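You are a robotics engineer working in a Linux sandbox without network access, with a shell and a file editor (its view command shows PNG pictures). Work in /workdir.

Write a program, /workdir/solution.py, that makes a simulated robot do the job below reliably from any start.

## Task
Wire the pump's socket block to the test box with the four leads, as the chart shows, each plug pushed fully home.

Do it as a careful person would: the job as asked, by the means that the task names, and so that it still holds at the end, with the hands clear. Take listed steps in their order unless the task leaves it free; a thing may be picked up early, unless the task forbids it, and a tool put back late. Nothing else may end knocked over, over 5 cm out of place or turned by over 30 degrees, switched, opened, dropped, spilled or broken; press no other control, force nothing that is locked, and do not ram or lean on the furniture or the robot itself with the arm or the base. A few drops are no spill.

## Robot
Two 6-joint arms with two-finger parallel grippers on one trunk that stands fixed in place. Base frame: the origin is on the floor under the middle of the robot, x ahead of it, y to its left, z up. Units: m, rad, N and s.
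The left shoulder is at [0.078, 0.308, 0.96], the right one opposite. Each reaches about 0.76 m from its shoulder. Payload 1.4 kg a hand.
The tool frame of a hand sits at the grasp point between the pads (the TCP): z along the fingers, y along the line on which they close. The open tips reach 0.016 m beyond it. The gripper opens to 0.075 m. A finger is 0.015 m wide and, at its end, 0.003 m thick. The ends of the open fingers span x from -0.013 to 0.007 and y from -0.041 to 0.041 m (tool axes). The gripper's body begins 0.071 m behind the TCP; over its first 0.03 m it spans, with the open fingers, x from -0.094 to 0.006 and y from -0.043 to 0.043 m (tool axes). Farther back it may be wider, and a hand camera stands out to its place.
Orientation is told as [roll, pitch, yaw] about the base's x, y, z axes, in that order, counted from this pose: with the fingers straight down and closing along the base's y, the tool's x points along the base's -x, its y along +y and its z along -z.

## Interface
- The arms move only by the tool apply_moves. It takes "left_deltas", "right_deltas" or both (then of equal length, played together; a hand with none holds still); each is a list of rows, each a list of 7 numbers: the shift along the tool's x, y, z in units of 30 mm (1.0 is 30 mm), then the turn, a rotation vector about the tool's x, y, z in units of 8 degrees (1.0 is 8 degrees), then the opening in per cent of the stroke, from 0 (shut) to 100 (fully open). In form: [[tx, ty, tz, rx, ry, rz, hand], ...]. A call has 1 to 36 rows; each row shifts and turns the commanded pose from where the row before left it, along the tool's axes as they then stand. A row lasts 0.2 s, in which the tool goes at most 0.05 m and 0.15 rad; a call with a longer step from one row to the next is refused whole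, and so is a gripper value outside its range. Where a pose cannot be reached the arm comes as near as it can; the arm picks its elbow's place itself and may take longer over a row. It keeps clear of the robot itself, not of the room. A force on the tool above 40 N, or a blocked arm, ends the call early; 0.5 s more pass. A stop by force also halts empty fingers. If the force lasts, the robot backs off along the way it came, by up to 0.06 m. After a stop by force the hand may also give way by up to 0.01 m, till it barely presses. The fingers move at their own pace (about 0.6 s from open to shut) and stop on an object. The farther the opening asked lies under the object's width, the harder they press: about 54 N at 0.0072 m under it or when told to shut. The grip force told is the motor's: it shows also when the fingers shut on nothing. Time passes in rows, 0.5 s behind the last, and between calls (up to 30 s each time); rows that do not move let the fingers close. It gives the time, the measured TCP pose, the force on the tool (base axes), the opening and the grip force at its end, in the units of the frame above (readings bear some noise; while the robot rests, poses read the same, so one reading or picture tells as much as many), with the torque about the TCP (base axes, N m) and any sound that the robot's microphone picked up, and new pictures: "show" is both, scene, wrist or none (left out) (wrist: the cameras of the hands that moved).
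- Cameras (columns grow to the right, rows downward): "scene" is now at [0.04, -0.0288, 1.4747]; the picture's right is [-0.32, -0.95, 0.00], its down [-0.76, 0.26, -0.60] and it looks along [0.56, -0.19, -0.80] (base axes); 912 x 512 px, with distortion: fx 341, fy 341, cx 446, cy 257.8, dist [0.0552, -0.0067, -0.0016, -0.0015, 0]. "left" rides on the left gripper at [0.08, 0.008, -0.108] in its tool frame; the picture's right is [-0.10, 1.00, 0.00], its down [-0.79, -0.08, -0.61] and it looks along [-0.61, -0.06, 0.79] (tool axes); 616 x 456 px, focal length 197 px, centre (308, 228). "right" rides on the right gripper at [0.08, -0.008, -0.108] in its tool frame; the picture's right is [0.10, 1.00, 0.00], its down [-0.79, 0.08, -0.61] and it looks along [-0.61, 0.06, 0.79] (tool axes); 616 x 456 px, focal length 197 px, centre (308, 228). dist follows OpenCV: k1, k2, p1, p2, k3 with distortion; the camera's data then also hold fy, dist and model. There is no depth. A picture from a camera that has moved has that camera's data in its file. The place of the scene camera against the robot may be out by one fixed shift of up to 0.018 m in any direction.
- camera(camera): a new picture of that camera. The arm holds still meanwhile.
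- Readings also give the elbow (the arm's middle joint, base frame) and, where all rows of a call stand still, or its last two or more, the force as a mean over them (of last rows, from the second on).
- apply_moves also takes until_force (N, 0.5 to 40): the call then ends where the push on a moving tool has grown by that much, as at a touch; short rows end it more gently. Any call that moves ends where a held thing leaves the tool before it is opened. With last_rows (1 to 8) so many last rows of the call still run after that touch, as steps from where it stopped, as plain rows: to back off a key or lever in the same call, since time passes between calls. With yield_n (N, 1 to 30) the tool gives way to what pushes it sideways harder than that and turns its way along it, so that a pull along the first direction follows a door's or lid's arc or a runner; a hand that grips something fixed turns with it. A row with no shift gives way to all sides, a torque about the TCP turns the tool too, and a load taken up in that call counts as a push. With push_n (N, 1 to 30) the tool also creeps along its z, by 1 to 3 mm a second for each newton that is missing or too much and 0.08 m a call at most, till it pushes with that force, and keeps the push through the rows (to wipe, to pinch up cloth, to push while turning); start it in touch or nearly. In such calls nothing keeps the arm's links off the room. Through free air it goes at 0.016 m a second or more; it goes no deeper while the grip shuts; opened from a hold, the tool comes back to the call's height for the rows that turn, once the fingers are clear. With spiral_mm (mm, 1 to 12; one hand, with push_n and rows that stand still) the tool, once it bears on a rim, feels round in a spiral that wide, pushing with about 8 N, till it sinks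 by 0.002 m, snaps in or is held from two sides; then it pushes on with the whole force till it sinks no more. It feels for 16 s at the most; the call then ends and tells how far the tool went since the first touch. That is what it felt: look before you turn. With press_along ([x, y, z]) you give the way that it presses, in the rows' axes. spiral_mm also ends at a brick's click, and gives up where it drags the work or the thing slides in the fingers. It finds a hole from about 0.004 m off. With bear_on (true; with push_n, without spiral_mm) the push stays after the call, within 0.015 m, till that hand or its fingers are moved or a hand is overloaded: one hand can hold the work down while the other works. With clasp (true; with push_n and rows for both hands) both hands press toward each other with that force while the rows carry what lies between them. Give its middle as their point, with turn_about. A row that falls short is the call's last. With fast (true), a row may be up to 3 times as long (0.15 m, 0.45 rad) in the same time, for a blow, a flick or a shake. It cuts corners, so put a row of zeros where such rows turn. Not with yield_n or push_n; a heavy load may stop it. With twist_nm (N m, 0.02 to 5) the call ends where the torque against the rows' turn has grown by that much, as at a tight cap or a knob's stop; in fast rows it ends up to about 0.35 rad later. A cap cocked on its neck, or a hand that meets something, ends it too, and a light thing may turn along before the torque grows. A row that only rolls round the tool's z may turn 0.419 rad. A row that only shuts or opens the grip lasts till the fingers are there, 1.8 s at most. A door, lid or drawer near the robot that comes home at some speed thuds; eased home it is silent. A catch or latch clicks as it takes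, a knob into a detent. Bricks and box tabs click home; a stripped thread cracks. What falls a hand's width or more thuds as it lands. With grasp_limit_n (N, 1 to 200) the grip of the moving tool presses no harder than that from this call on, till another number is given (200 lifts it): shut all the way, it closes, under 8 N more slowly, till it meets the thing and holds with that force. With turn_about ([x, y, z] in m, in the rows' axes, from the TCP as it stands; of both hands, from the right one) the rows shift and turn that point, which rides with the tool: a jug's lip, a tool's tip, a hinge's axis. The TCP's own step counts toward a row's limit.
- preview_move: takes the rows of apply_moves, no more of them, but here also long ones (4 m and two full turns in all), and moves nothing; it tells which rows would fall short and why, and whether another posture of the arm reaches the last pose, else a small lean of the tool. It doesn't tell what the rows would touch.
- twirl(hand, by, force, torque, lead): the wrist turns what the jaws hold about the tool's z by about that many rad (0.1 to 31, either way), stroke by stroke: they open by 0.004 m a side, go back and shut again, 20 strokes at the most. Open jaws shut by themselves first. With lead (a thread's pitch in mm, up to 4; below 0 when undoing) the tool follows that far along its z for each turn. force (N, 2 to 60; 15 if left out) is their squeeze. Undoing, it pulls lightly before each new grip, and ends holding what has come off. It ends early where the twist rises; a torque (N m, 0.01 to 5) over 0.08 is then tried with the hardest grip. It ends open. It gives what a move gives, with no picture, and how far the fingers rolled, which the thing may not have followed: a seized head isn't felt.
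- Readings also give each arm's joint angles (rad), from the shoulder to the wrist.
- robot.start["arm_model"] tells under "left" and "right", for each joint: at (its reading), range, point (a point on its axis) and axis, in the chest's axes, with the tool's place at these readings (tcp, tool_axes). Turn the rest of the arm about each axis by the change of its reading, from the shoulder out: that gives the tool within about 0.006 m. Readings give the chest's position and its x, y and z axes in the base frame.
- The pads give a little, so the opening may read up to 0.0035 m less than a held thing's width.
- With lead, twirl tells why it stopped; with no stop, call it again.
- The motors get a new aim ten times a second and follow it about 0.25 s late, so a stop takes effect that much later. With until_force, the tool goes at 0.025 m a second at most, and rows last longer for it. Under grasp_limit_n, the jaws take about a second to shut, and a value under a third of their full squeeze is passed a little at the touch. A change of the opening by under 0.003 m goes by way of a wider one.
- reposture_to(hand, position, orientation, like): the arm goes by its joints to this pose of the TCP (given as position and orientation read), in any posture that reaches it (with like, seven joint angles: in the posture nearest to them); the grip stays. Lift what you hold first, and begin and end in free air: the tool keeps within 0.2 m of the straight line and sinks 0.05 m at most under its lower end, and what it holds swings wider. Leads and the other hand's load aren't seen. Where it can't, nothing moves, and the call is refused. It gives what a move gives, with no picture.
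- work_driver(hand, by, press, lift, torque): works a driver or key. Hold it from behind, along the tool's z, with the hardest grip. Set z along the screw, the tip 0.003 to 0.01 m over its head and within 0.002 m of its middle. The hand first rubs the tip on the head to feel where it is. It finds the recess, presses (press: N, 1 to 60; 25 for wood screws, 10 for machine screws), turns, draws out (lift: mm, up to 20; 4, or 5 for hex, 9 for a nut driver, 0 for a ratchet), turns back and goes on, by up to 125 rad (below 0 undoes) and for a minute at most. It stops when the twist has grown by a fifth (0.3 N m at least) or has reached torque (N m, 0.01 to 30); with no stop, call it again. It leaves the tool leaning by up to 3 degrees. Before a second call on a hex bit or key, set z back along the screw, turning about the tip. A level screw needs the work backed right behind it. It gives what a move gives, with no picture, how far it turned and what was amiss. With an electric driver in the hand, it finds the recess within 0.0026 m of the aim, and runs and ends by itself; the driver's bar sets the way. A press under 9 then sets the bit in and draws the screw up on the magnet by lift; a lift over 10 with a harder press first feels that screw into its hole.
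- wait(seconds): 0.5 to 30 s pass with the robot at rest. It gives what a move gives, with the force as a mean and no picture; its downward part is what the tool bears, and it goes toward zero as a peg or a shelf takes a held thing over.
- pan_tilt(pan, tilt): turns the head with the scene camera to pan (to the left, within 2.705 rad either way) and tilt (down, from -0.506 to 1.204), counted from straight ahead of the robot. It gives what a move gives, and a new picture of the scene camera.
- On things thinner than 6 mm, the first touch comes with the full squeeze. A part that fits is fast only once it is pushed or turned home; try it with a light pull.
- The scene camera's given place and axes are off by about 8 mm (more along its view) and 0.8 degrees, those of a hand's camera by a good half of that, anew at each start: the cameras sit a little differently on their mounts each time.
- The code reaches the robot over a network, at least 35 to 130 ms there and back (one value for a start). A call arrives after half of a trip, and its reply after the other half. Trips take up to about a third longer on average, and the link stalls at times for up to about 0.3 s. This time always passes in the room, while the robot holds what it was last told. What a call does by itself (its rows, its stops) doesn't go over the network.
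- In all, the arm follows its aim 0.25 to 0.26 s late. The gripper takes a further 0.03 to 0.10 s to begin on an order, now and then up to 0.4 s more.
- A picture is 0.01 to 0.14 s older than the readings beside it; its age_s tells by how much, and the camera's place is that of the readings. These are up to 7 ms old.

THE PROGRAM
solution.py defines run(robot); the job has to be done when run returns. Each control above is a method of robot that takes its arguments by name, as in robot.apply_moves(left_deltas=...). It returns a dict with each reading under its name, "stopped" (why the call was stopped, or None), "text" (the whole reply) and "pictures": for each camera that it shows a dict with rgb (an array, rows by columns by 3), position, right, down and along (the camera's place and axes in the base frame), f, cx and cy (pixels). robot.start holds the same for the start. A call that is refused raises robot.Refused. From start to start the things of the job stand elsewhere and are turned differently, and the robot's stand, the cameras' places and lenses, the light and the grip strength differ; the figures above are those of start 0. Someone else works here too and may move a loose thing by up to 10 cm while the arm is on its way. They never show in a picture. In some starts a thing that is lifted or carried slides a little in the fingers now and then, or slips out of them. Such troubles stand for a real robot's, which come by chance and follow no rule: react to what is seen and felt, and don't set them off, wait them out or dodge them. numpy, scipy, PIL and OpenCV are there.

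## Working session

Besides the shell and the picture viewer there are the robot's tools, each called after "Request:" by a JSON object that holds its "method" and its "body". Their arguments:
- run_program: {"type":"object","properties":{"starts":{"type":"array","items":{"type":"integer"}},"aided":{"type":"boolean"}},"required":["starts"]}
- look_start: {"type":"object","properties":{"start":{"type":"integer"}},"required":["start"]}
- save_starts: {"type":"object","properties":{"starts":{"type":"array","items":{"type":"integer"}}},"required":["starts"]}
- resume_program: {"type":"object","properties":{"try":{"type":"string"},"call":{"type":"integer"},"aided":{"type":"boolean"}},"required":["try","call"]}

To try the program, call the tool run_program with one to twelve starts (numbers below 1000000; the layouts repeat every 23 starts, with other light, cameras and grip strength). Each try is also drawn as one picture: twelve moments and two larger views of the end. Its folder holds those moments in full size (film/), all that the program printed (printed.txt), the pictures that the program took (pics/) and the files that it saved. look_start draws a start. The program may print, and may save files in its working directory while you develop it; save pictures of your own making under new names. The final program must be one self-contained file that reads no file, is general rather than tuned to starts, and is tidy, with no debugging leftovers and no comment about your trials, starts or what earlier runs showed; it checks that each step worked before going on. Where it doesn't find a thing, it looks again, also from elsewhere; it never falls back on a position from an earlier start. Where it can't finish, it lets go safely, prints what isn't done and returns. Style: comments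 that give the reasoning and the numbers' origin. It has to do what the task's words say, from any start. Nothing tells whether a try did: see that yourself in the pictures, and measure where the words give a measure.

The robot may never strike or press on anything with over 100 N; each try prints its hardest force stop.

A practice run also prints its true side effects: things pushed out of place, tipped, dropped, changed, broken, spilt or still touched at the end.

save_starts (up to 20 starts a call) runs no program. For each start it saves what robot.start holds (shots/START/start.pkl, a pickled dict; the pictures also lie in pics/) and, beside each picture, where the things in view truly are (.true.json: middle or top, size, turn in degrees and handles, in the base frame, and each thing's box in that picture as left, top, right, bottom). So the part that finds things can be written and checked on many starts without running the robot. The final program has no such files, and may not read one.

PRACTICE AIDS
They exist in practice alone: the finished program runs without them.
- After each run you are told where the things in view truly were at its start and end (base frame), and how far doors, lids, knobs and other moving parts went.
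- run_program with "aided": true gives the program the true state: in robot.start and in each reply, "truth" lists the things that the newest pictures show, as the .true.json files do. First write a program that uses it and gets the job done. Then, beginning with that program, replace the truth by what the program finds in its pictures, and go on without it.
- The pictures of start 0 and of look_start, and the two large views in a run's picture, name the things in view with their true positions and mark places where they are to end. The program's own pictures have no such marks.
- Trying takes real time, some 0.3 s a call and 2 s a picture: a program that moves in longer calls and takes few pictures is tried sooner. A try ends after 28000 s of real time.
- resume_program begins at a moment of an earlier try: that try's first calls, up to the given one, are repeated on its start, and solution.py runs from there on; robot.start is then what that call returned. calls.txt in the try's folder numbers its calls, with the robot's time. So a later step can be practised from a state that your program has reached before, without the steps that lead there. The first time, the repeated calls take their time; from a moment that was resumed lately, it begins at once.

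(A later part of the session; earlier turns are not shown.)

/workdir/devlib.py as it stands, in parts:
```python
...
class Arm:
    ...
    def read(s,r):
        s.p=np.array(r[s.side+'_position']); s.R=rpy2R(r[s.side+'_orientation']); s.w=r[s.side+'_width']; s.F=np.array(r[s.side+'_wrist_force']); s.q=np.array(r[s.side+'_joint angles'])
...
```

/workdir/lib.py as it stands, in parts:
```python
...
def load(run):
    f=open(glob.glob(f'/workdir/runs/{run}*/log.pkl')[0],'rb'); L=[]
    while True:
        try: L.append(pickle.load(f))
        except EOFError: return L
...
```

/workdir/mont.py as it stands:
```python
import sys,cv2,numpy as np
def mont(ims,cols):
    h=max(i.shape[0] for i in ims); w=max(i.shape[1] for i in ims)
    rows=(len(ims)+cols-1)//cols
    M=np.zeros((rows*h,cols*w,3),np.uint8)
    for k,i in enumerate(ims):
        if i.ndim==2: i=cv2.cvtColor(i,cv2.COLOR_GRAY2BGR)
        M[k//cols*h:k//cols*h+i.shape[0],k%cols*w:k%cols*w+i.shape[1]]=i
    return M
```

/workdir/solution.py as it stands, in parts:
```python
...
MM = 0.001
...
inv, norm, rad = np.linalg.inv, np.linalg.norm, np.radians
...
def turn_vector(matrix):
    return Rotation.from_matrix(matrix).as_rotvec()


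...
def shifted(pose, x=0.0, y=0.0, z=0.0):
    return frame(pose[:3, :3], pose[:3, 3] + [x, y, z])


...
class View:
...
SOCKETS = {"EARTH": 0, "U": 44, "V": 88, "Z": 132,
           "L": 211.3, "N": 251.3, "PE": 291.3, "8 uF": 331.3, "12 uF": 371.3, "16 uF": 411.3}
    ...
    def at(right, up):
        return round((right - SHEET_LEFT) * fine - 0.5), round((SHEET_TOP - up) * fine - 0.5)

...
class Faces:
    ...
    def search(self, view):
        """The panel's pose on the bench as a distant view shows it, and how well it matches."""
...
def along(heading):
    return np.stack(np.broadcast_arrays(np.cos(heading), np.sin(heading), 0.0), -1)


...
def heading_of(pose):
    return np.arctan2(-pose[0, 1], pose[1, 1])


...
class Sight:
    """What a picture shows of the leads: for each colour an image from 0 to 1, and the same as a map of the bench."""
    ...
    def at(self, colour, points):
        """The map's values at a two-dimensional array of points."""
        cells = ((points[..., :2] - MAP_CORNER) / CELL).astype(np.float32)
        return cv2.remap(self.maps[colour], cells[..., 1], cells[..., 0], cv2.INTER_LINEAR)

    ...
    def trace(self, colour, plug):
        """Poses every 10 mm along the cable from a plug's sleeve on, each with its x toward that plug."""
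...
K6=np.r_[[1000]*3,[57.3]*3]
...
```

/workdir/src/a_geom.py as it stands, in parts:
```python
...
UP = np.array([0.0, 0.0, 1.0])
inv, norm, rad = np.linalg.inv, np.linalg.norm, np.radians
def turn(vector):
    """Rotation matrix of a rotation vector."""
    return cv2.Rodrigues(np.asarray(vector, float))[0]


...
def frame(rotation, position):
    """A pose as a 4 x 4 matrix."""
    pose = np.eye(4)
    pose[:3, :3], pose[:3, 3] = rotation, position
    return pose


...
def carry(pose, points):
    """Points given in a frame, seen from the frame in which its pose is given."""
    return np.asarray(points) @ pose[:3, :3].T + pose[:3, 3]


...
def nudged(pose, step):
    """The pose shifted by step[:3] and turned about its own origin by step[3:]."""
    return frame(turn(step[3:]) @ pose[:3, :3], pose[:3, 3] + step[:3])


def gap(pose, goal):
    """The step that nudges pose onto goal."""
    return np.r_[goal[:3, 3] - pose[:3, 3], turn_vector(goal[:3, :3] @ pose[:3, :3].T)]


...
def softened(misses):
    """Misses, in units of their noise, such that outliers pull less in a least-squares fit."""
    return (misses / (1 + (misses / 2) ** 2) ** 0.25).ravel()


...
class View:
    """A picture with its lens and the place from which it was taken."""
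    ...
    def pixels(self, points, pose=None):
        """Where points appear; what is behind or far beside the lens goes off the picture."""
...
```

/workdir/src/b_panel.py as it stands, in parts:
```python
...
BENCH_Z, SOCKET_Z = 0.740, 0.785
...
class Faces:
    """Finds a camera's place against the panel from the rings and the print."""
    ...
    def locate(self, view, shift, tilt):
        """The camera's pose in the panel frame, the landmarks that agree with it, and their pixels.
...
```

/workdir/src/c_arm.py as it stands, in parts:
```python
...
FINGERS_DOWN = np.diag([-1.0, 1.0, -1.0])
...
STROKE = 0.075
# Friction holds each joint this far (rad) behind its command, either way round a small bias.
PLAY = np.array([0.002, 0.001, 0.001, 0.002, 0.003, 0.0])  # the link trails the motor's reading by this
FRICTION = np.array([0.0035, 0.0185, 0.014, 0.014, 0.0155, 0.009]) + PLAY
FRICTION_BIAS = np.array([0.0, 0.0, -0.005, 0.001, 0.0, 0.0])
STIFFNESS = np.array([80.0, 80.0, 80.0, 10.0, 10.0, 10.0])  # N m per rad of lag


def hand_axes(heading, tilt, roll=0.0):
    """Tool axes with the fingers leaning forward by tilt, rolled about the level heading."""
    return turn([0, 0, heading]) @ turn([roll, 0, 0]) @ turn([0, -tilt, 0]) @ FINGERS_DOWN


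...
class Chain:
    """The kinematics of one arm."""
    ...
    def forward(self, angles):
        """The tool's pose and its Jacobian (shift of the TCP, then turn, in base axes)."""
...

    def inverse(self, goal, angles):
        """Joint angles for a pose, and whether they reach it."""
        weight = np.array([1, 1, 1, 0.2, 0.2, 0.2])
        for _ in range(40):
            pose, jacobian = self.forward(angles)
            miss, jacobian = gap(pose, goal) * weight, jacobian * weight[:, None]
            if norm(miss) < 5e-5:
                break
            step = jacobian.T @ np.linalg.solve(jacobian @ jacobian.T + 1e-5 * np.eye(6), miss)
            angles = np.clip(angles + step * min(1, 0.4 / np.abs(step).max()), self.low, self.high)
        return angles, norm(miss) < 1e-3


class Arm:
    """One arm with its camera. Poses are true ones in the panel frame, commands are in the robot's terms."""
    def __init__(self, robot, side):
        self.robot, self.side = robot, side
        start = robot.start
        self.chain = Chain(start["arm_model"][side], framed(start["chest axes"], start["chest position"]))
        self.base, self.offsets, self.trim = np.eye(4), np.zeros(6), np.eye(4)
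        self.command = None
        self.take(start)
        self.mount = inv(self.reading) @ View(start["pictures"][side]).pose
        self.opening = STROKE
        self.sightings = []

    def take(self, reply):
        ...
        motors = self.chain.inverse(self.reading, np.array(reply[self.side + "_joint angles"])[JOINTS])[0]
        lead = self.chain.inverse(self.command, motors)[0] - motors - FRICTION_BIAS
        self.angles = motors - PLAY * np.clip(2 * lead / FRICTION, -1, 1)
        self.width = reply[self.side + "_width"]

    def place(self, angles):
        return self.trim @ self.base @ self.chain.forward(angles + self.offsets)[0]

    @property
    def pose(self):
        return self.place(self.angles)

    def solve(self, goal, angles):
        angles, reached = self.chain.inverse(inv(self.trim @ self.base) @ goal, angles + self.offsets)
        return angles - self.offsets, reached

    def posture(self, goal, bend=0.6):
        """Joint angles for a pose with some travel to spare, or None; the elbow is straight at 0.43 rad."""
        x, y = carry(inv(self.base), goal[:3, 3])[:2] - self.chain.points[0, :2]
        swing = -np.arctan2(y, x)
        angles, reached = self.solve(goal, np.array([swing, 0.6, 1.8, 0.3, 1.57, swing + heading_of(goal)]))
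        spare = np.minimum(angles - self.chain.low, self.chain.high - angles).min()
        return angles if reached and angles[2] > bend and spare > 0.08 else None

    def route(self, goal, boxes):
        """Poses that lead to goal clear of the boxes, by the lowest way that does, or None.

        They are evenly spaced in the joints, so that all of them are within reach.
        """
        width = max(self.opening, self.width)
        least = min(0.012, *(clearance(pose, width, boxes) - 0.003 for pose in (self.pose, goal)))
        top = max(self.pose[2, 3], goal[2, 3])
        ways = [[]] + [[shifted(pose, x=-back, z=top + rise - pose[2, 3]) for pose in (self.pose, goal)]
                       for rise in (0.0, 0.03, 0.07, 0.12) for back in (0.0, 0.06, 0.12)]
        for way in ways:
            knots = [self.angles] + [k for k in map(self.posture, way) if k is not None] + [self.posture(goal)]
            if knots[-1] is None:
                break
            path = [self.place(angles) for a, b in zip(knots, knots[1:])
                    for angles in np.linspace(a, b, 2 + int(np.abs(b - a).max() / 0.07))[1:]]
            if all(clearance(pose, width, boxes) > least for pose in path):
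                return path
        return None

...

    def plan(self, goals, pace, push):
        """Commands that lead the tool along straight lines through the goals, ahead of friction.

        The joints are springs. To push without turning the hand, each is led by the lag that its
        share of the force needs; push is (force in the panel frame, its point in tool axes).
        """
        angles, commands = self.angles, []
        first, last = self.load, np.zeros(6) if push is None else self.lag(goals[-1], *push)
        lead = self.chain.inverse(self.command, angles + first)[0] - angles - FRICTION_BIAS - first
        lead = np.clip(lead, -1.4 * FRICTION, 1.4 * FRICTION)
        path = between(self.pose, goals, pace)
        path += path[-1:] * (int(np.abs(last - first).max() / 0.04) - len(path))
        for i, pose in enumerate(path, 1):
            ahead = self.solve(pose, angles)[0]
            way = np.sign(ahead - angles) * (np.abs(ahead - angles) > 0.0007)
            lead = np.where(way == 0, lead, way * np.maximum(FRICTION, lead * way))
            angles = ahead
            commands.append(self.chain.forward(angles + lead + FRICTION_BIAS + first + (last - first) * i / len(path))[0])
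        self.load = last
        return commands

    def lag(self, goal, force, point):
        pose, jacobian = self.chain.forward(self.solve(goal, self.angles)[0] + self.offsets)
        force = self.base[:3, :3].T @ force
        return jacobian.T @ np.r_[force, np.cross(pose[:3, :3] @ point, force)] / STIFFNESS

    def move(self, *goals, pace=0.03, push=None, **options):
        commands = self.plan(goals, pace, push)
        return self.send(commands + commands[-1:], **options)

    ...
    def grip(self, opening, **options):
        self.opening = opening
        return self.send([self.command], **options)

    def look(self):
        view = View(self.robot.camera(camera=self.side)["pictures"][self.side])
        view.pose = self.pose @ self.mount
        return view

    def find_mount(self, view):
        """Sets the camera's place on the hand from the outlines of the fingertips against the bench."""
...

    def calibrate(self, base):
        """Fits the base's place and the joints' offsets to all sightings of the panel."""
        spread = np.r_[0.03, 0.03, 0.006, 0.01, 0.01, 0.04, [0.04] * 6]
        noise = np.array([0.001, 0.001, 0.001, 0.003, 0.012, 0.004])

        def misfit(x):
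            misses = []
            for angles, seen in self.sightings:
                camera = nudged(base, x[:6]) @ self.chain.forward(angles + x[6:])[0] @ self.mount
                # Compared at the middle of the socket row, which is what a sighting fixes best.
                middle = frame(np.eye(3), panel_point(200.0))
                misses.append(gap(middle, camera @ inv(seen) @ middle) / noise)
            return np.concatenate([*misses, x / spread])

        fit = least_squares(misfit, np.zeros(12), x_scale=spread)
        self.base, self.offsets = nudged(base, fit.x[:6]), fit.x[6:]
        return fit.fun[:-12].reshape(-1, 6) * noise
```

```bash
cd /workdir; cat > src/b_room.py <<'E'


# ---------------------------------------------------------------- what stands on the bench
BENCH = BENCH_Z - SOCKET_Z  # the bench top in the panel frame
BENCH_EDGE = -0.228
# Boxes round the fixed things in the panel frame, measured on pictures: x from, to, y from, to, top.
FIXTURES = np.array([[0.000, 0.048, -0.165, 0.030, 0.040],    # socket block
                     [0.000, 0.073, -0.440, -0.190, 0.080],   # test box
                     [0.040, 0.110, -0.190, 0.000, 0.000],    # wires behind the block
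                     [0.100, 0.290, -0.255, 0.060, -0.024],   # the pump's board
                     [0.120, 0.270, -0.200, 0.060, 0.200],    # pump
                     [0.070, 0.500, -0.410, -0.390, -0.034],  # mains cable
                     [0.300, 0.500, -0.330, 0.080, 0.400],    # chart
                     [0.400, 0.500, -1.000, 1.000, 0.060]])   # back board


def hand_balls(width):
    """Balls (x, y, z, radius in tool axes) along the edges of fingers and body, on the camera and on the wrist."""
    balls = [(0.08, 0.0, -0.108, 0.032)] + [(-0.044, 0.0, z, 0.045) for z in (-0.14, -0.18, -0.22)]
    for z, front, half in ((0.016, -0.002, width / 2 + 0.003), (-0.004, -0.023, width / 2 + 0.007),
                           (-0.024, -0.044, width / 2 + 0.011), (-0.044, -0.065, width / 2 + 0.018),
                           (-0.071, -0.094, max(0.043, width / 2 + 0.02)), (-0.101, -0.094, 0.043)):
        balls += [(x, y, z, 0.0) for x in np.linspace(front, 0.007, 5) for y in (-half, 0.0, half)]
    return np.array(balls)


def distance(points, boxes):
    """How far each point is from the nearest box; below zero inside one."""
    x, y, z = np.transpose(points)[:, :, None]
    out = np.array([np.maximum(boxes[:, 0] - x, x - boxes[:, 1]), np.maximum(boxes[:, 2] - y, y - boxes[:, 3]), z - boxes[:, 4]])
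    return (norm(np.maximum(out, 0), axis=0) + np.minimum(out.max(0), 0)).min(1)


def clearance(pose, width, boxes):
    """The least distance between the hand and the boxes."""
    balls = hand_balls(width)
    return (distance(carry(pose, balls[:, :3]), boxes) - balls[:, 3]).min()


def between(pose, goals, pace):
    """Poses along straight lines through the goals, at most pace apart."""
    path = []
    for goal in goals:
        step = gap(pose, goal)
        count = int(np.ceil(max(norm(step[:3]) / pace, norm(step[3:]) / min(0.12, 4 * pace), 1)))
        path += [nudged(pose, step * i / count) for i in range(1, count + 1)]
        pose = goal
    return path
E
cat > /tmp/p.py <<'E'
s=open('src/c_arm.py').read()
def rep(a,b,new):
    global s
    i=s.index(a); j=s.index(b,i) if b else len(s); s=s[:i]+new+s[j:]
s=s.replace("PLAY = np.array([0.002, 0.001, 0.001, 0.002, 0.003, 0.0])","PLAY = np.array([0.003, 0.001, 0.001, 0.001, 0.002, 0.0])")
s=s.replace("# N m per rad of lag\n","""# N m per rad of lag
SAG = np.array([0.0, 0.025, 0.025, 0.11, 0.17, 0.0])  # unread give, in rad per m of the hand's lever about the joint
TIPS = np.array([0.003, 0.0, 0.012])  # between the fingertips, in tool axes
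""")
s=s.replace('''    def inverse(self, goal, angles):''','''    def torques(self, angles, force, point):
        """The joints' torques from a force (base axes) at a point of the tool."""
        pose, jacobian = self.forward(angles)
        return jacobian.T @ np.r_[force, np.cross(pose[:3, :3] @ point, force)]

    def sag(self, angles):
        return SAG * self.torques(angles, -UP, [0, 0, -0.14])

    def inverse(self, goal, angles):''')
rep("    def place(self","    @property",'''    def place(self, angles):
        return self.trim @ self.base @ self.chain.forward(angles + self.offsets + self.chain.sag(angles))[0]

''')
rep("    def solve(self","    def posture",'''    def solve(self, goal, angles):
        angles, reached = self.chain.inverse(inv(self.trim @ self.base) @ goal, angles + self.offsets)
        return angles - self.offsets - self.chain.sag(angles - self.offsets), reached

''')
rep("    def lag(self","    def move",'''    def lag(self, goal, force, point):
        angles = self.solve(goal, self.angles)[0] + self.offsets
        return self.chain.torques(angles, self.base[:3, :3].T @ force, point) / STIFFNESS

''')
rep("    def calibrate(self",None,'''    def calibrate(self, base, mount):
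        """Fits the base's place, the joints' offsets and the camera's turn to all sightings of the panel.

        The fingertips fix the camera's mount but for a small turn about them.
        """
        spread = np.r_[0.03, 0.03, 0.008, 0.01, 0.015, 0.04, [0.04] * 6, [0.008] * 3]
        bent = [angles + self.chain.sag(angles) for angles, *_ in self.sightings]

        def misfit(x):
            self.base, self.offsets = nudged(base, x[:6]), x[6:12]
            self.mount = frame(turn(x[12:]), TIPS - turn(x[12:]) @ TIPS) @ mount
            misses = [x / spread]
            for angles, (_, view, model, seen) in zip(bent, self.sightings):
                miss = view.pixels(model, self.base @ self.chain.forward(angles + self.offsets)[0] @ self.mount) - seen
                # Play in the joints shifts a whole picture by half a pixel; a landmark's own noise is less.
                misses += [softened(miss.mean(0) / 0.5), softened((miss - miss.mean(0)) / 0.15)]
            return np.concatenate(misses)

        self.fitted = least_squares(misfit, self.fitted, x_scale=spread, method="lm").x
        return np.sqrt(np.mean(misfit(self.fitted) ** 2))
''')
s=s.replace("        self.sightings = []\n","        self.sightings, self.fitted = [], np.zeros(15)\n")
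open('src/c_arm.py','w').write(s)
E
python3 /tmp/p.py
cat > t23.py <<'E'
from lib import *
C=pickle.load(open('v/cal2.pkl','rb')); F=Faces(); rng=np.random.default_rng(0)
if not os.path.exists('v/cal3.pkl'):
    for key,c in C.items():
        ch=Chain.__new__(Chain); ch.__dict__=c['chain']
        for o in c['obs']:
            v=View.__new__(View); v.__dict__=dict(c['view']); v.rgb=o['rgb']; v.pose=c['base']@ch.forward(o['q']+c['offsets'])[0]@c['mount']
            pose,model,seen=F.locate(v,.03,.06); o['marks']=(model,seen) if len(model)>=9 else None
    pickle.dump(C,open('v/cal3.pkl','wb'))
C=pickle.load(open('v/cal3.pkl','rb'))
for key,c in C.items():
    if key==('016_start4','right'): continue
    ch=Chain.__new__(Chain); ch.__dict__=c['chain']; v=View.__new__(View); v.__dict__=dict(c['view'])
    O=[o for o in c['obs'] if o['marks'] is not None and (abs(o['q'][1]-1.12)>.01 or abs(o['q'][2]-.67)>.015)]
    for n in (5,8,8,12,len(O)):
        A=Arm.__new__(Arm); A.chain=ch; A.trim=np.eye(4); A.fitted=np.zeros(15); t=time.time()
        A.sightings=[(O[i]['q']-PLAY*O[i]['way'],v,*O[i]['marks']) for i in rng.choice(len(O),n,replace=False)]
        r=A.calibrate(inv(c['P']),c['mount']); t=time.time()-t; E=[]; M=[]
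        for o in c['obs']:
            cam=A.place(o['q']-PLAY*o['way'])@A.mount
            if any(o is u for u in O): M.append((v.pixels(o['marks'][0],cam)-o['marks'][1]).mean(0))
            for p,px,a,col in o['plugs']:
                ray=cam[:3,:3]@np.r_[(px-v.centre)/v.focal,1]; q=cam[:3,3]+ray*(BENCH+.007-cam[2,3])/ray[2]
                E.append((q-p+[.491,{'2':.137,'4':.0835,'8':.136}[key[0][-1]],0])[:2]*1000)
        print(key,n,'%.2f %.1fs'%(r,t),'marks',np.sqrt(np.mean(np.square(M),0)),'plug mean',np.mean(E,0),'sd',np.std(E,0))
E
time python3 t23.py
```

```text
('016_start2', 'left') 5 0.49 0.5s marks [1.11 1.03] plug mean [-4.28  3.4 ] sd [1.84 2.02]
('016_start2', 'left') 8 0.76 0.9s marks [0.83 1.4 ] plug mean [-7.33  3.13] sd [2.98 2.69]
('016_start2', 'left') 8 0.91 0.8s marks [1.36 0.95] plug mean [ 2.63 -2.56] sd [3.4  2.08]
('016_start2', 'left') 12 0.77 1.4s marks [1.07 0.89] plug mean [ 0.57 -0.41] sd [2.42 1.82]
('016_start2', 'left') 25 0.98 3.4s marks [0.77 0.88] plug mean [0.95 0.04] sd [2.49 1.77]
('016_start2', 'right') 5 0.84 0.6s marks [0.77 0.88] plug mean [-3.9   0.94] sd [1.01 0.16]
('016_start2', 'right') 8 0.92 1.1s marks [0.74 1.15] plug mean [-1.14  1.31] sd [0.88 0.08]
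('016_start2', 'right') 8 0.93 1.4s marks [0.9  0.49] plug mean [-1.05  1.32] sd [0.89 0.05]
('016_start2', 'right') 12 0.99 1.3s marks [0.76 0.78] plug mean [-1.94 -0.38] sd [1.05 0.19]
('016_start2', 'right') 24 1.07 3.4s marks [0.67 0.51] plug mean [-0.4   0.96] sd [0.9  0.24]
('016_start4', 'left') 5 0.78 0.6s marks [1.16 1.49] plug mean [-1.36 -1.95] sd [1.98 1.5 ]
('016_start4', 'left') 8 0.89 1.2s marks [1.09 1.33] plug mean [ 0.56 -1.6 ] sd [1.85 1.28]
('016_start4', 'left') 8 0.87 1.1s marks [1.37 1.34] plug mean [ 1.3  -0.15] sd [1.61 1.51]
('016_start4', 'left') 12 0.97 1.4s marks [1.32 1.33] plug mean [-0.4  -1.82] sd [2.44 1.35]
('016_start4', 'left') 33 1.26 4.2s marks [1.09 1.4 ] plug mean [-0.23 -1.83] sd [2.42 1.31]
('016_start8', 'left') 5 0.83 0.6s marks [1.84 2.46] plug mean [5.27 7.6 ] sd [3.43 2.27]
('016_start8', 'left') 8 0.84 1.2s marks [0.78 0.94] plug mean [0.02 4.6 ] sd [2.53 2.24]
('016_start8', 'left') 8 1.23 1.2s marks [1.13 1.29] plug mean [0.18 1.06] sd [2.68 1.62]
('016_start8', 'left') 12 1.18 1.7s marks [1.02 0.66] plug mean [1.09 1.08] sd [2.26 1.56]
('016_start8', 'left') 22 1.16 2.9s marks [0.84 0.78] plug mean [1.93 1.58] sd [2.2  1.55]
('016_start8', 'right') 5 0.87 0.8s marks [0.98 1.57] plug mean [0.81 0.95] sd [2.66 1.72]
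('016_start8', 'right') 8 0.95 0.9s marks [1.27 1.16] plug mean [-0.42 -0.94] sd [1.97 1.32]
('016_start8', 'right') 8 0.81 1.1s marks [0.98 1.  ] plug mean [-1.21 -1.16] sd [2.21 1.44]
('016_start8', 'right') 12 1.13 2.5s marks [1.02 1.17] plug mean [1.28 0.53] sd [2.54 1.53]
('016_start8', 'right') 21 1.25 3.7s marks [1.05 1.25] plug mean [1.84 1.02] sd [2.44 1.49]
real	1m42.795s
user	1m35.576s
sys	0m11.071s
```

```bash
cd /workdir; cat > /tmp/p.py <<'E'
s=open('src/c_arm.py').read()
def rep(a,b,new):
    global s
    i=s.index(a); j=s.index(b,i) if b else len(s); s=s[:i]+new+s[j:]
rep("    def route(self","    def plan",'''    def rows(self, commands):
        """The rows of apply_moves that lead from the present command through these."""
        rows, pose = [], self.command
        for command in commands:
            leap = gap(pose, command)
            for left in range(int(max(norm(leap[:3]) / 0.049, norm(leap[3:]) / 0.145)), -1, -1):
                following = nudged(pose, gap(pose, command) / (left + 1))
                step = inv(pose) @ following
                rows.append([*(step[:3, 3] / 0.03), *(turn_vector(step[:3, :3]) / rad(8)), 100 * self.opening / STROKE])
                pose = following
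        return np.array(rows).tolist()

    def send(self, commands, **options):
        """Runs commands, and tells whether they all ran."""
        for first in range(0, len(commands), 24):
            batch = commands[first:first + 24]
            rows = self.rows(batch)
            self.command = batch[-1]
            for row in range(0, len(rows), 36):
                self.take(self.robot.apply_moves(**{self.side + "_deltas": rows[row:row + 36]}, **options))
                if self.reply["stopped"]:
                    return False
                if "out of reach" in self.reply["text"]:
                    self.regain()
                    return False
        return True

    def regain(self):
        """Makes the command known again after a row fell short: friction alone trips a light stop by force."""
        for way in (1, -1, 1, -1):
            self.command = self.reading
            rows = self.rows([shifted(self.reading, x=0.006 * way, z=0.012 * way)])
            self.take(self.robot.apply_moves(**{self.side + "_deltas": rows}, until_force=0.5))
            if self.reply["stopped"]:
                break
        self.command, self.load = self.reading, np.zeros(6)

    def routes(self, goal, boxes):
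        """Ways to goal that stay clear of the boxes, the lowest first, as lists of poses.

        They run straight in the joints, so all of a way is within reach, and slowly near a box.
        """
        width, last = max(self.opening, self.width), self.posture(goal)
        if last is None:
            return
        least = min(0.012, *(clearance(pose, width, boxes) - 0.003 for pose in (self.pose, goal)))
        top = max(self.pose[2, 3], goal[2, 3])
        for rise, back in [(None, 0), *product((0.0, 0.03, 0.07, 0.12), (0.0, 0.06, 0.12, -0.06))]:
            corners = [] if rise is None else [shifted(pose, x=-back, z=top + rise - pose[2, 3]) for pose in (self.pose, goal)]
            knots = [self.angles, *(angles for angles in map(self.posture, corners) if angles is not None), last]
            path, room = [], least
            for angles, end in zip(knots, knots[1:]):
                while room >= least and np.abs(end - angles).max() > 1e-6:
                    angles = angles + (end - angles) * min(1, np.clip(1.5 * room, 0.025, 0.08) / np.abs(end - angles).max())
                    path.append(self.place(angles))
                    room = clearance(path[-1], width, boxes)
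            if room >= least:
                yield path or [goal]

    def travel(self, goal, boxes):
        """Goes to goal through free air, and tells whether it got there."""
        for path in self.routes(goal, boxes):
            commands = self.plan(path, 0.049, None)
            outline = self.rows(commands[::-3][::-1])[:36]
            if "short" not in self.robot.preview_move(**{self.side + "_deltas": outline})["text"]:
                return self.send(commands + commands[-1:])
        return False

''')
open('src/c_arm.py','w').write(s)
E
python3 /tmp/p.py
cat > src/d_job.py <<'E'


# ---------------------------------------------------------------- the job
# The chart. Earth goes on first; then the leads that lie next to the boxes, as they are in the others' way.
CHART = {"green": ("EARTH", "PE"), "yellow": ("12 uF", "Z"), "blue": ("V", "N"), "red": ("L", "U")}
MIDDLE = -0.205  # y of the panel's middle
# Hand poses of the left arm, mirrored for the right: x, y from the middle, z (m), heading, tilt, roll (deg).
MOUNT_VIEW = (-0.13, 0.18, 0.04, 0, 5, 0)
PANEL_VIEWS = [(-0.14, 0.10, 0.10, 0, 25, 0), (-0.11, 0.02, 0.05, 10, 20, -25), (-0.07, 0.01, 0.03, 0, 45, -20),
               (-0.07, 0.13, 0.03, 0, 45, 0), (-0.08, 0.20, 0.05, -5, 40, 20), (-0.05, 0.22, 0.17, -10, 20, 0),
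               (-0.12, 0.27, 0.10, -25, 25, 0), (-0.05, 0.30, 0.05, -30, 44, 0)]


class Job:
    def __init__(self, robot):
        self.robot, self.faces = robot, Faces()
        self.arms = [Arm(robot, "left"), Arm(robot, "right")]
        self.active = None

    def spot(self, arm, x, y, z, heading, tilt, roll):
        return frame(hand_axes(arm.sign * rad(heading), rad(tilt), arm.sign * rad(roll)), [x, MIDDLE + arm.sign * y, z])

    def solids(self):
        """Boxes round the fixed things and the plugs that are in."""
        plugs = [[-0.048, 0.0, -SOCKETS[name] * MM - 0.008, -SOCKETS[name] * MM + 0.008, 0.008] for name in self.faces.filled]
        return np.array([*FIXTURES, *plugs])

    def obstacles(self):
        """What a free move stays clear of: also the leads on the bench, those that hang from sockets, and the trunk."""
        hanging = [[-0.10, 0.0, -SOCKETS[name] * MM - 0.02, -SOCKETS[name] * MM + 0.02, -0.005] for name in self.faces.filled]
        x, y = inv(self.panel)[:2, 3]
        return np.array([*self.solids(), *hanging, [BENCH_EDGE, 0.5, -1, 1, BENCH + 0.015], [-1, x + 0.15, y - 0.36, y + 0.36, 0.2]])

    def park(self, arm):
        return arm.travel(arm.base @ frame(FINGERS_DOWN, [0.27, arm.sign * 0.5, 1.0]), self.obstacles())

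    def go(self, arm, goal):
        """Takes an arm to a pose, with the other one out of its way."""
        if self.active not in (None, arm):
            self.park(self.active)
        self.active = arm
        return arm.travel(goal, self.obstacles())

    def set_up(self):
        self.panel, match = self.faces.search(View(self.robot.start["pictures"]["scene"]))
        for arm in self.arms:
            arm.base = inv(self.panel)
            self.park(arm)
        for arm in self.arms[::-1]:
            self.go(arm, self.spot(arm, *MOUNT_VIEW))
            arm.mount, misfit = arm.find_mount(arm.look())
            arm.first = arm.base, arm.mount
            for place in PANEL_VIEWS:
                if self.go(arm, self.spot(arm, *place)):
                    view = arm.look()
                    _, model, seen = self.faces.locate(view, 0.03, 0.06)
                    if len(model) >= 9:
                        arm.sightings.append((arm.angles, view, model, seen))
                        fit = arm.calibrate(*arm.first)
                    note("view", arm.side, place, len(model), round(fit, 2))
                else:
                    note("NO WAY", place)
            note(arm.side, "mount %.2f" % misfit, arm.fitted * 1000)
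E
sed -i 's/        self.robot, self.side = robot, side/        self.robot, self.side, self.sign = robot, side, 1 if side == "left" else -1/' src/c_arm.py
cat > dev.py <<'E'


import pickle as _pk
np.set_printoptions(precision=1,suppress=True,linewidth=200)
D=np.radians; K6=np.r_[[1000]*3,[57.3]*3]
class Spy:
    def __init__(s,robot):
        s._r=robot; s.start=robot.start; s.Refused=robot.Refused; s.n=0; s.truth=[]
        s.f=open('log.pkl','wb'); _pk.dump(('start',{},robot.start),s.f); globals()['SPY']=s
    def __getattr__(s,name):
        def call(**kw):
            r=getattr(s._r,name)(**kw); s.n+=1
            if r.get('truth'): s.truth=r['truth']
            extra=[l for l in r['text'].split('\n') if name=='apply_moves' and (not any(l.startswith(p) for p in('time','left','right','chest','head','stops so')) or 'reach' in l)]
            if extra: note('      !',[l[:150] for l in extra])
            _pk.dump((name,kw,{k:v for k,v in r.items() if k!='pictures'}),s.f); s.f.flush(); return r
        return call
def note(*a):
    with open('notes.txt','a') as f: print(SPY.n,*a,file=f)
def st(A,tag,goal=None):
    note(tag,'pos',A.pose[:3,3]*1000,'cmd-pos',gap(A.reading,A.command)*K6,'' if goal is None else f'goal-pos {gap(A.pose,goal)*K6}','F',np.array(A.reply[A.side+'_wrist_force']),'w',A.width)
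def true_plugs(colour,y0):
    return [(np.array(t['centre'])-[.491,y0,.785]-.008*along(D(t['yaw']+90)),D(t['yaw']+90),t['tilt']) for t in SPY.truth if t['name']==colour+' plug']
def pp(pose): return '(%.0f,%.0f,%.0f h%.0f)'%(*(pose[:3,3]*1000),np.degrees(heading_of(pose)))
E
cat > exp13.py <<'E'
def run(robot):
    robot=Spy(robot); J=Job(robot); J.set_up()
    A=J.arms[0]
    note(robot.preview_move(left_deltas=[[0,0,.1,0,0,0,100]])['text']); note(robot.preview_move(left_deltas=[[0,0,-1,0,0,0,100],[0,0,20,0,0,0,100]])['text'])
    def lead():
        for d in (1,-1):
            A.move(shifted(A.pose,.02*d,.03*d,.03*d)); m=A.chain.inverse(A.reading,A.angles)[0]; note('lead',(A.chain.inverse(A.command,m)[0]-m)*1000)
    lead(); A.regain(); lead()
    def survey(colour):
        J.go(A,J.spot(A,-.02,.38,.20,0,18,0)); S=Sight(A.look(),J.solids()); P=[p for a,p in S.plugs(colour) if a>.65]
        note('  plugs',[pp(p) for p in P],[(c*1000,round(np.degrees(h))) for c,h,t in true_plugs(colour,.135)]); return S,P
    for k,(i,dx,dy,dh,tilt) in enumerate(((12,-.08,0,0,25),(6,-.05,.07,0,20),(1,-.02,-.05,40,30),(3,0,.04,-40,10),(8,.06,0,0,44))):
        S,P=survey('blue')
        p=max(P,key=lambda p:p[1,3]); line=S.trace('blue',p); c=line[min(i,len(line)-1)]
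        def hand(c): return frame(hand_axes(heading_of(c),D(tilt)),[*(c[:2,3]-(.016*np.sin(D(tilt))-.007*np.cos(D(tilt))+.002)*along(heading_of(c))[:2]),BENCH+.016*np.cos(D(tilt))+.007*np.sin(D(tilt))])
        g=hand(c); A.opening=.022
        note('pinch',i,len(line),pp(c),J.go(A,shifted(g,z=.05)))
        S=Sight(A.look(),J.solids()); ys=np.arange(-15,15.1,1)*MM
        prof=S.at(S.maps['blue'],carry(c,np.stack(np.broadcast_arrays(np.linspace(-.005,.005,5)[:,None],ys,0),-1))).mean(0); note(prof*10)
        c=shifted(c,*(c[:3,1]*(prof@ys/max(prof.sum(),1e-6)))); g=hand(c)
        A.move(shifted(g,z=.012),pace=.008); st(A,'near',shifted(g,z=.012)); A.move(shifted(g,z=-.005),pace=.003); st(A,'down',g); A.look()
        A.grip(0); st(A,'shut'); A.move(shifted(g,z=.012),pace=.005); A.look()
        e=frame(turn([0,0,D(dh)])@g[:3,:3],g[:3,3]+[dx,dy,.012]); A.move(e,pace=.01); A.move(shifted(e,z=-.009),pace=.005); st(A,'end'); A.look()
        A.grip(.022); A.move(shifted(e,z=.05),pace=.01)
    survey('blue')
E
cat > build.sh <<'E'
#!/bin/bash
cd /workdir; cat src/[a-y]_*.py dev.py $1 > solution.py; python3 -c "import solution"
E
chmod +x build.sh; ./build.sh exp13.py
```

```text
(no output)
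```

Request:
{"method": "run_program", "body": {"starts": [2], "aided": true}}

```text
start 2: the program ran to its end; ended at 203 s after 155 calls; force stops 1, the hardest at 40 N; side effects: none; picture: runs/017_start2/film.png
truly, at the start (base frame, m): green test lead middle [0.442, 0.269, 0.744]; green plug middle [0.568, 0.205, 0.747], turned -120.0 degrees; green plug middle [0.525, 0.177, 0.747], turned -126.0 degrees; red test lead middle [0.497, -0.416, 0.743]; red plug middle [0.628, -0.441, 0.747], turned -112.0 degrees; red plug middle [0.607, -0.491, 0.747], turned -112.0 degrees; blue test lead middle [0.555, 0.325, 0.743]; blue plug middle [0.679, 0.374, 0.747], turned -79.0 degrees; blue plug middle [0.688, 0.321, 0.747], turned -80.0 degrees; yellow test lead middle [0.567, -0.385, 0.743]; yellow plug middle [0.697, -0.352, 0.747], turned -87.0 degrees; yellow plug middle [0.699, -0.406, 0.747], turned -88.0 degrees
truly, at the end (base frame, m): green test lead middle [0.437, 0.263, 0.743]; green plug middle [0.568, 0.206, 0.747], turned -119.0 degrees; green plug middle [0.525, 0.177, 0.747], turned -126.0 degrees; red test lead middle [0.497, -0.416, 0.743]; red plug middle [0.628, -0.441, 0.747], turned -112.0 degrees; red plug middle [0.607, -0.491, 0.747], turned -112.0 degrees; blue test lead middle [0.516, 0.367, 0.743]; blue plug middle [0.589, 0.424, 0.747], turned -113.0 degrees; blue plug middle [0.687, 0.323, 0.747], turned -92.0 degrees; yellow test lead middle [0.567, -0.385, 0.743]; yellow plug middle [0.697, -0.352, 0.747], turned -87.0 degrees; yellow plug middle [0.699, -0.406, 0.747], turned -88.0 degrees
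```

```bash
cd /workdir && ls runs/017_start2 && cat runs/017_start2/notes.txt | cut -c1-420
```

```text
calls.txt
film
film.png
log.pkl
notes.txt
pics
printed.txt
solution.py
10 view right (-0.14, 0.1, 0.1, 0, 25, 0) 26 0.54
13 view right (-0.11, 0.02, 0.05, 10, 20, -25) 13 0.65
16 view right (-0.07, 0.01, 0.03, 0, 45, -20) 22 0.68
19 view right (-0.07, 0.13, 0.03, 0, 45, 0) 23 0.7
22 view right (-0.08, 0.2, 0.05, -5, 40, 20) 23 0.73
25 view right (-0.05, 0.22, 0.17, -10, 20, 0) 27 0.77
28 view right (-0.12, 0.27, 0.1, -25, 25, 0) 19 0.77
31 view right (-0.05, 0.3, 0.05, -30, 44, 0) 18 0.78
31 right mount 0.07 [ 24.9  19.7  -7.4  -8.9 -32.2  14.8   2.8   2.5   9.3  16.   58.1 -93.6  -8.8   7.9   2.5]
39 view left (-0.14, 0.1, 0.1, 0, 25, 0) 25 0.43
42 view left (-0.11, 0.02, 0.05, 10, 20, -25) 19 0.61
45 view left (-0.07, 0.01, 0.03, 0, 45, -20) 24 0.66
48 view left (-0.07, 0.13, 0.03, 0, 45, 0) 24 0.66
51 view left (-0.08, 0.2, 0.05, -5, 40, 20) 24 0.67
54 view left (-0.05, 0.22, 0.17, -10, 20, 0) 26 0.71
57 view left (-0.12, 0.27, 0.1, -25, 25, 0) 18 0.7
60 view left (-0.05, 0.3, 0.05, -30, 44, 0) 19 0.73
60 left mount 0.07 [ 12.2  26.4  -1.1   5.7 -13.8  -8.1   5.3  -6.9   9.5   2.6  19.5  32.3  12.4   6.1  -5.9]
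61 every row is in reach
62 left hand would fall short: row 2 (row 2: the arm is stretched; short by 0.204 m and 0.0 rad; no clear posture reaches the last pose from here)
63 lead [ -5.8 -12.5 -11.2  17.8 -21.6 -16.2]
64 lead [  3.8  13.1  13.7 -21.9  15.7  13.6]
65       ! ["stopped in row 1 (left hand): the force on the tool changed by as much as was asked; the commanded pose now lies on the row's line, as far along as th"]
66 lead [  0.2 -20.1  -6.9   3.7 -25.9 -15.9]
67 lead [  4.5   2.5  10.4 -20.9   5.2   4.6]
70   plugs ['(187,184,-38 h9)', '(178,238,-38 h11)'] [(array([180.1, 237.5, -38. ]), 11), (array([189.1, 184.6, -38. ]), 10)]
72 pinch 12 22 (21,229,-43 h10) True
73 [0.  0.  0.  0.  0.  0.  0.  0.  0.  0.  0.  0.1 1.  4.1 8.  9.8 9.5 7.  2.9 0.4 0.  0.  0.  0.  0.  0.  0.  0.  0.  0.  0. ]
74 near pos [ 15.9 231.7 -16.3] cmd-pos [-1.6 -3.2 -9.6 -0.6  0.3 -1.3] goal-pos [ 2.9 -3.   0.8  0.1 -0.4 -0.8] F [0.2 0.4 2.1] w 0.0217
75 down pos [ 16.8 230.  -25.2] cmd-pos [ -1.   -5.9 -17.3  -0.7   0.1  -1.9] goal-pos [ 2.  -1.3 -2.3  0.  -0.4 -0.6] F [-2.1 -0.9  7.6] w 0.0217
77 shut pos [ 17.1 234.1 -25.3] cmd-pos [ -1.3 -10.  -17.2  -1.5   0.1  -1.9]  F [-3.5  0.4  8.3] w 0.0013
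81 end pos [-63.5 227.6 -24.6] cmd-pos [-3.1 -1.4 -8.6 -0.6  0.1 -1.3]  F [-0.2 -0.8  4.4] w 0.001
87   plugs ['(97,233,-38 h7)', '(186,185,-38 h9)'] [(array([ 99. , 234.2, -38. ]), 6), (array([188.1, 185.7, -38. ]), 9)]
89 pinch 6 38 (-1,227,-43 h-1) True
90 [0.  0.  0.  0.  0.  0.  0.  0.  0.  0.  0.  0.  0.  0.  0.8 2.9 8.1 9.7 9.5 7.3 3.5 0.1 0.  0.  0.  0.  0.  0.  0.  0.  0. ]
91 near pos [ -3.3 230.4 -15.3] cmd-pos [-0.8 -6.6 -9.7 -0.8  0.1 -1.9] goal-pos [ 1.6 -1.1 -0.3  0.3 -0.2 -0.6] F [-0.9  0.5  2. ] w 0.0226
92 down pos [ -3.3 230.5 -25. ] cmd-pos [ -1.2  -7.3 -17.5  -0.8   0.3  -1.8] goal-pos [ 1.5 -1.2 -2.6  0.2 -0.1 -0.4] F [-2.4  0.6  6.5] w 0.0226
94 shut pos [ -2.3 234.7 -25.1] cmd-pos [ -2.2 -11.6 -17.3  -1.8   0.5  -1.9]  F [-2.3  0.7  7.9] w 0.001
98 end pos [-54.3 300.1 -24. ] cmd-pos [ 1.4 -6.3 -8.8 -1.  -0.2 -1.8]  F [-0.6  0.1  3. ] w 0.0011
104   plugs ['(42,275,-38 h-22)', '(185,186,-38 h4)'] [(array([ 44.7, 279.3, -38. ]), -24), (array([188. , 187.3, -39. ]), 5)]
106 pinch 1 12 (-3,292,-43 h-17) True
107 [0.  0.  0.  0.  0.  0.  0.  0.  0.  0.  0.  0.  0.1 1.2 4.6 8.4 9.8 9.3 6.3 1.8 0.2 0.  0.  0.  0.  0.  0.  0.  0.  0.  0. ]
108 near pos [ -8.5 295.9 -16.9] cmd-pos [-1.8 -5.  -8.6 -1.2 -0.3 -1.4] goal-pos [ 2.3 -1.4  1.2 -0.1 -0.5 -0.5] F [-0.4  0.4  1.8] w 0.0224
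109 down pos [-10.1 296.4 -25.3] cmd-pos [ -0.7  -5.4 -17.1  -0.9  -0.4  -1.5] goal-pos [ 3.9 -1.8 -2.4  0.1 -0.6 -0.6] F [-0.4  0.1 10.5] w 0.022
111 shut pos [ -6.8 299.9 -25.4] cmd-pos [ -4.1  -8.6 -17.   -1.6   0.5  -1.7]  F [-1.8  0.3  8.1] w 0.0012
115 end pos [-31.6 245.4 -24.6] cmd-pos [ -0.9  -6.3 -10.   -1.2  -0.1  -1.8]  F [-0.3  0.3  5.1] w 0.0011
121   plugs ['(32,280,-38 h4)', '(186,186,-38 h1)'] [(array([ 34. , 280.6, -38. ]), 3), (array([188. , 187.9, -38. ]), 1)]
123 pinch 3 10 (-35,275,-43 h4) True
124 [0.  0.  0.  0.  0.  0.  0.  0.  0.  0.  0.  0.  0.  0.1 1.1 5.2 8.5 9.9 9.4 6.  1.8 0.3 0.  0.  0.  0.  0.  0.  0.  0.  0. ]
125 near pos [-33.7 279.1 -15.3] cmd-pos [ -0.8  -7.5 -10.   -1.1   0.2  -1.8] goal-pos [ 0.2 -1.9 -0.7  0.1  0.1 -0.6] F [0.1 1.1 2.1] w 0.0222
126 down pos [-33.2 278.9 -24.8] cmd-pos [ -2.4  -8.2 -18.2  -1.    0.4  -1.7] goal-pos [-0.2 -1.8 -3.2  0.2  0.1 -0.4] F [-0.4  0.6  8.1] w 0.0224
128 shut pos [-32.9 283.2 -25.1] cmd-pos [ -2.8 -12.6 -17.9  -2.    0.6  -1.6]  F [-0.2  1.6  6.5] w 0.0016
132 end pos [-37.4 320.8 -24.6] cmd-pos [ -0.9  -3.7 -11.5   0.1   0.5  -1.6]  F [-1.1 -0.2  2.4] w 0.0016
138   plugs ['(22,292,-38 h-24)', '(186,184,-38 h-1)'] [(array([ 23.8, 295.5, -38. ]), -26), (array([188., 186., -38.]), 0)]
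140 pinch 8 10 (-85,296,-43 h44) True
141 [0.  0.  0.  0.  0.  0.  0.  0.  0.  0.  0.  0.  0.  0.5 2.9 7.  9.6 9.5 7.3 3.1 0.5 0.  0.  0.  0.  0.  0.  0.  0.  0.  0. ]
142 near pos [-98.5 292.8 -18.2] cmd-pos [ 0.2 -2.5 -6.3 -0.8 -0.4 -1.5] goal-pos [ 6.4 -0.9  1.5 -0.2 -1.2 -0.9] F [1.  0.1 3.8] w 0.0219
143 down pos [-100.7  292.6  -26.1] cmd-pos [15.8  0.  -9.9 -0.9 -2.7 -0.9] goal-pos [ 8.5 -0.7 -2.5 -0.5 -2.   0.2] F [-15.6  -7.4  24.3] w 0.0215
145       ! ['stopped in row 1 (left hand): the force on the tool passed its limit at 40 N (the readings are from after the stop); the commanded pose is now the mea']
145 shut pos [-93.3 290.4 -25.1] cmd-pos [0. 0. 0. 0. 0. 0.]  F [-1.6 -1.9  3. ] w 0.0035
149 end pos [-34.2 291.7 -25.5] cmd-pos [10.8 -3.7 -2.4 -0.7 -2.  -0.7]  F [-7.5 -0.5  4.6] w 0.0
155   plugs ['(184,186,-38 h-2)', '(87,289,-38 h-21)'] [(array([ 90.6, 292.1, -38. ]), -23), (array([188. , 188.3, -38. ]), -2)]
```

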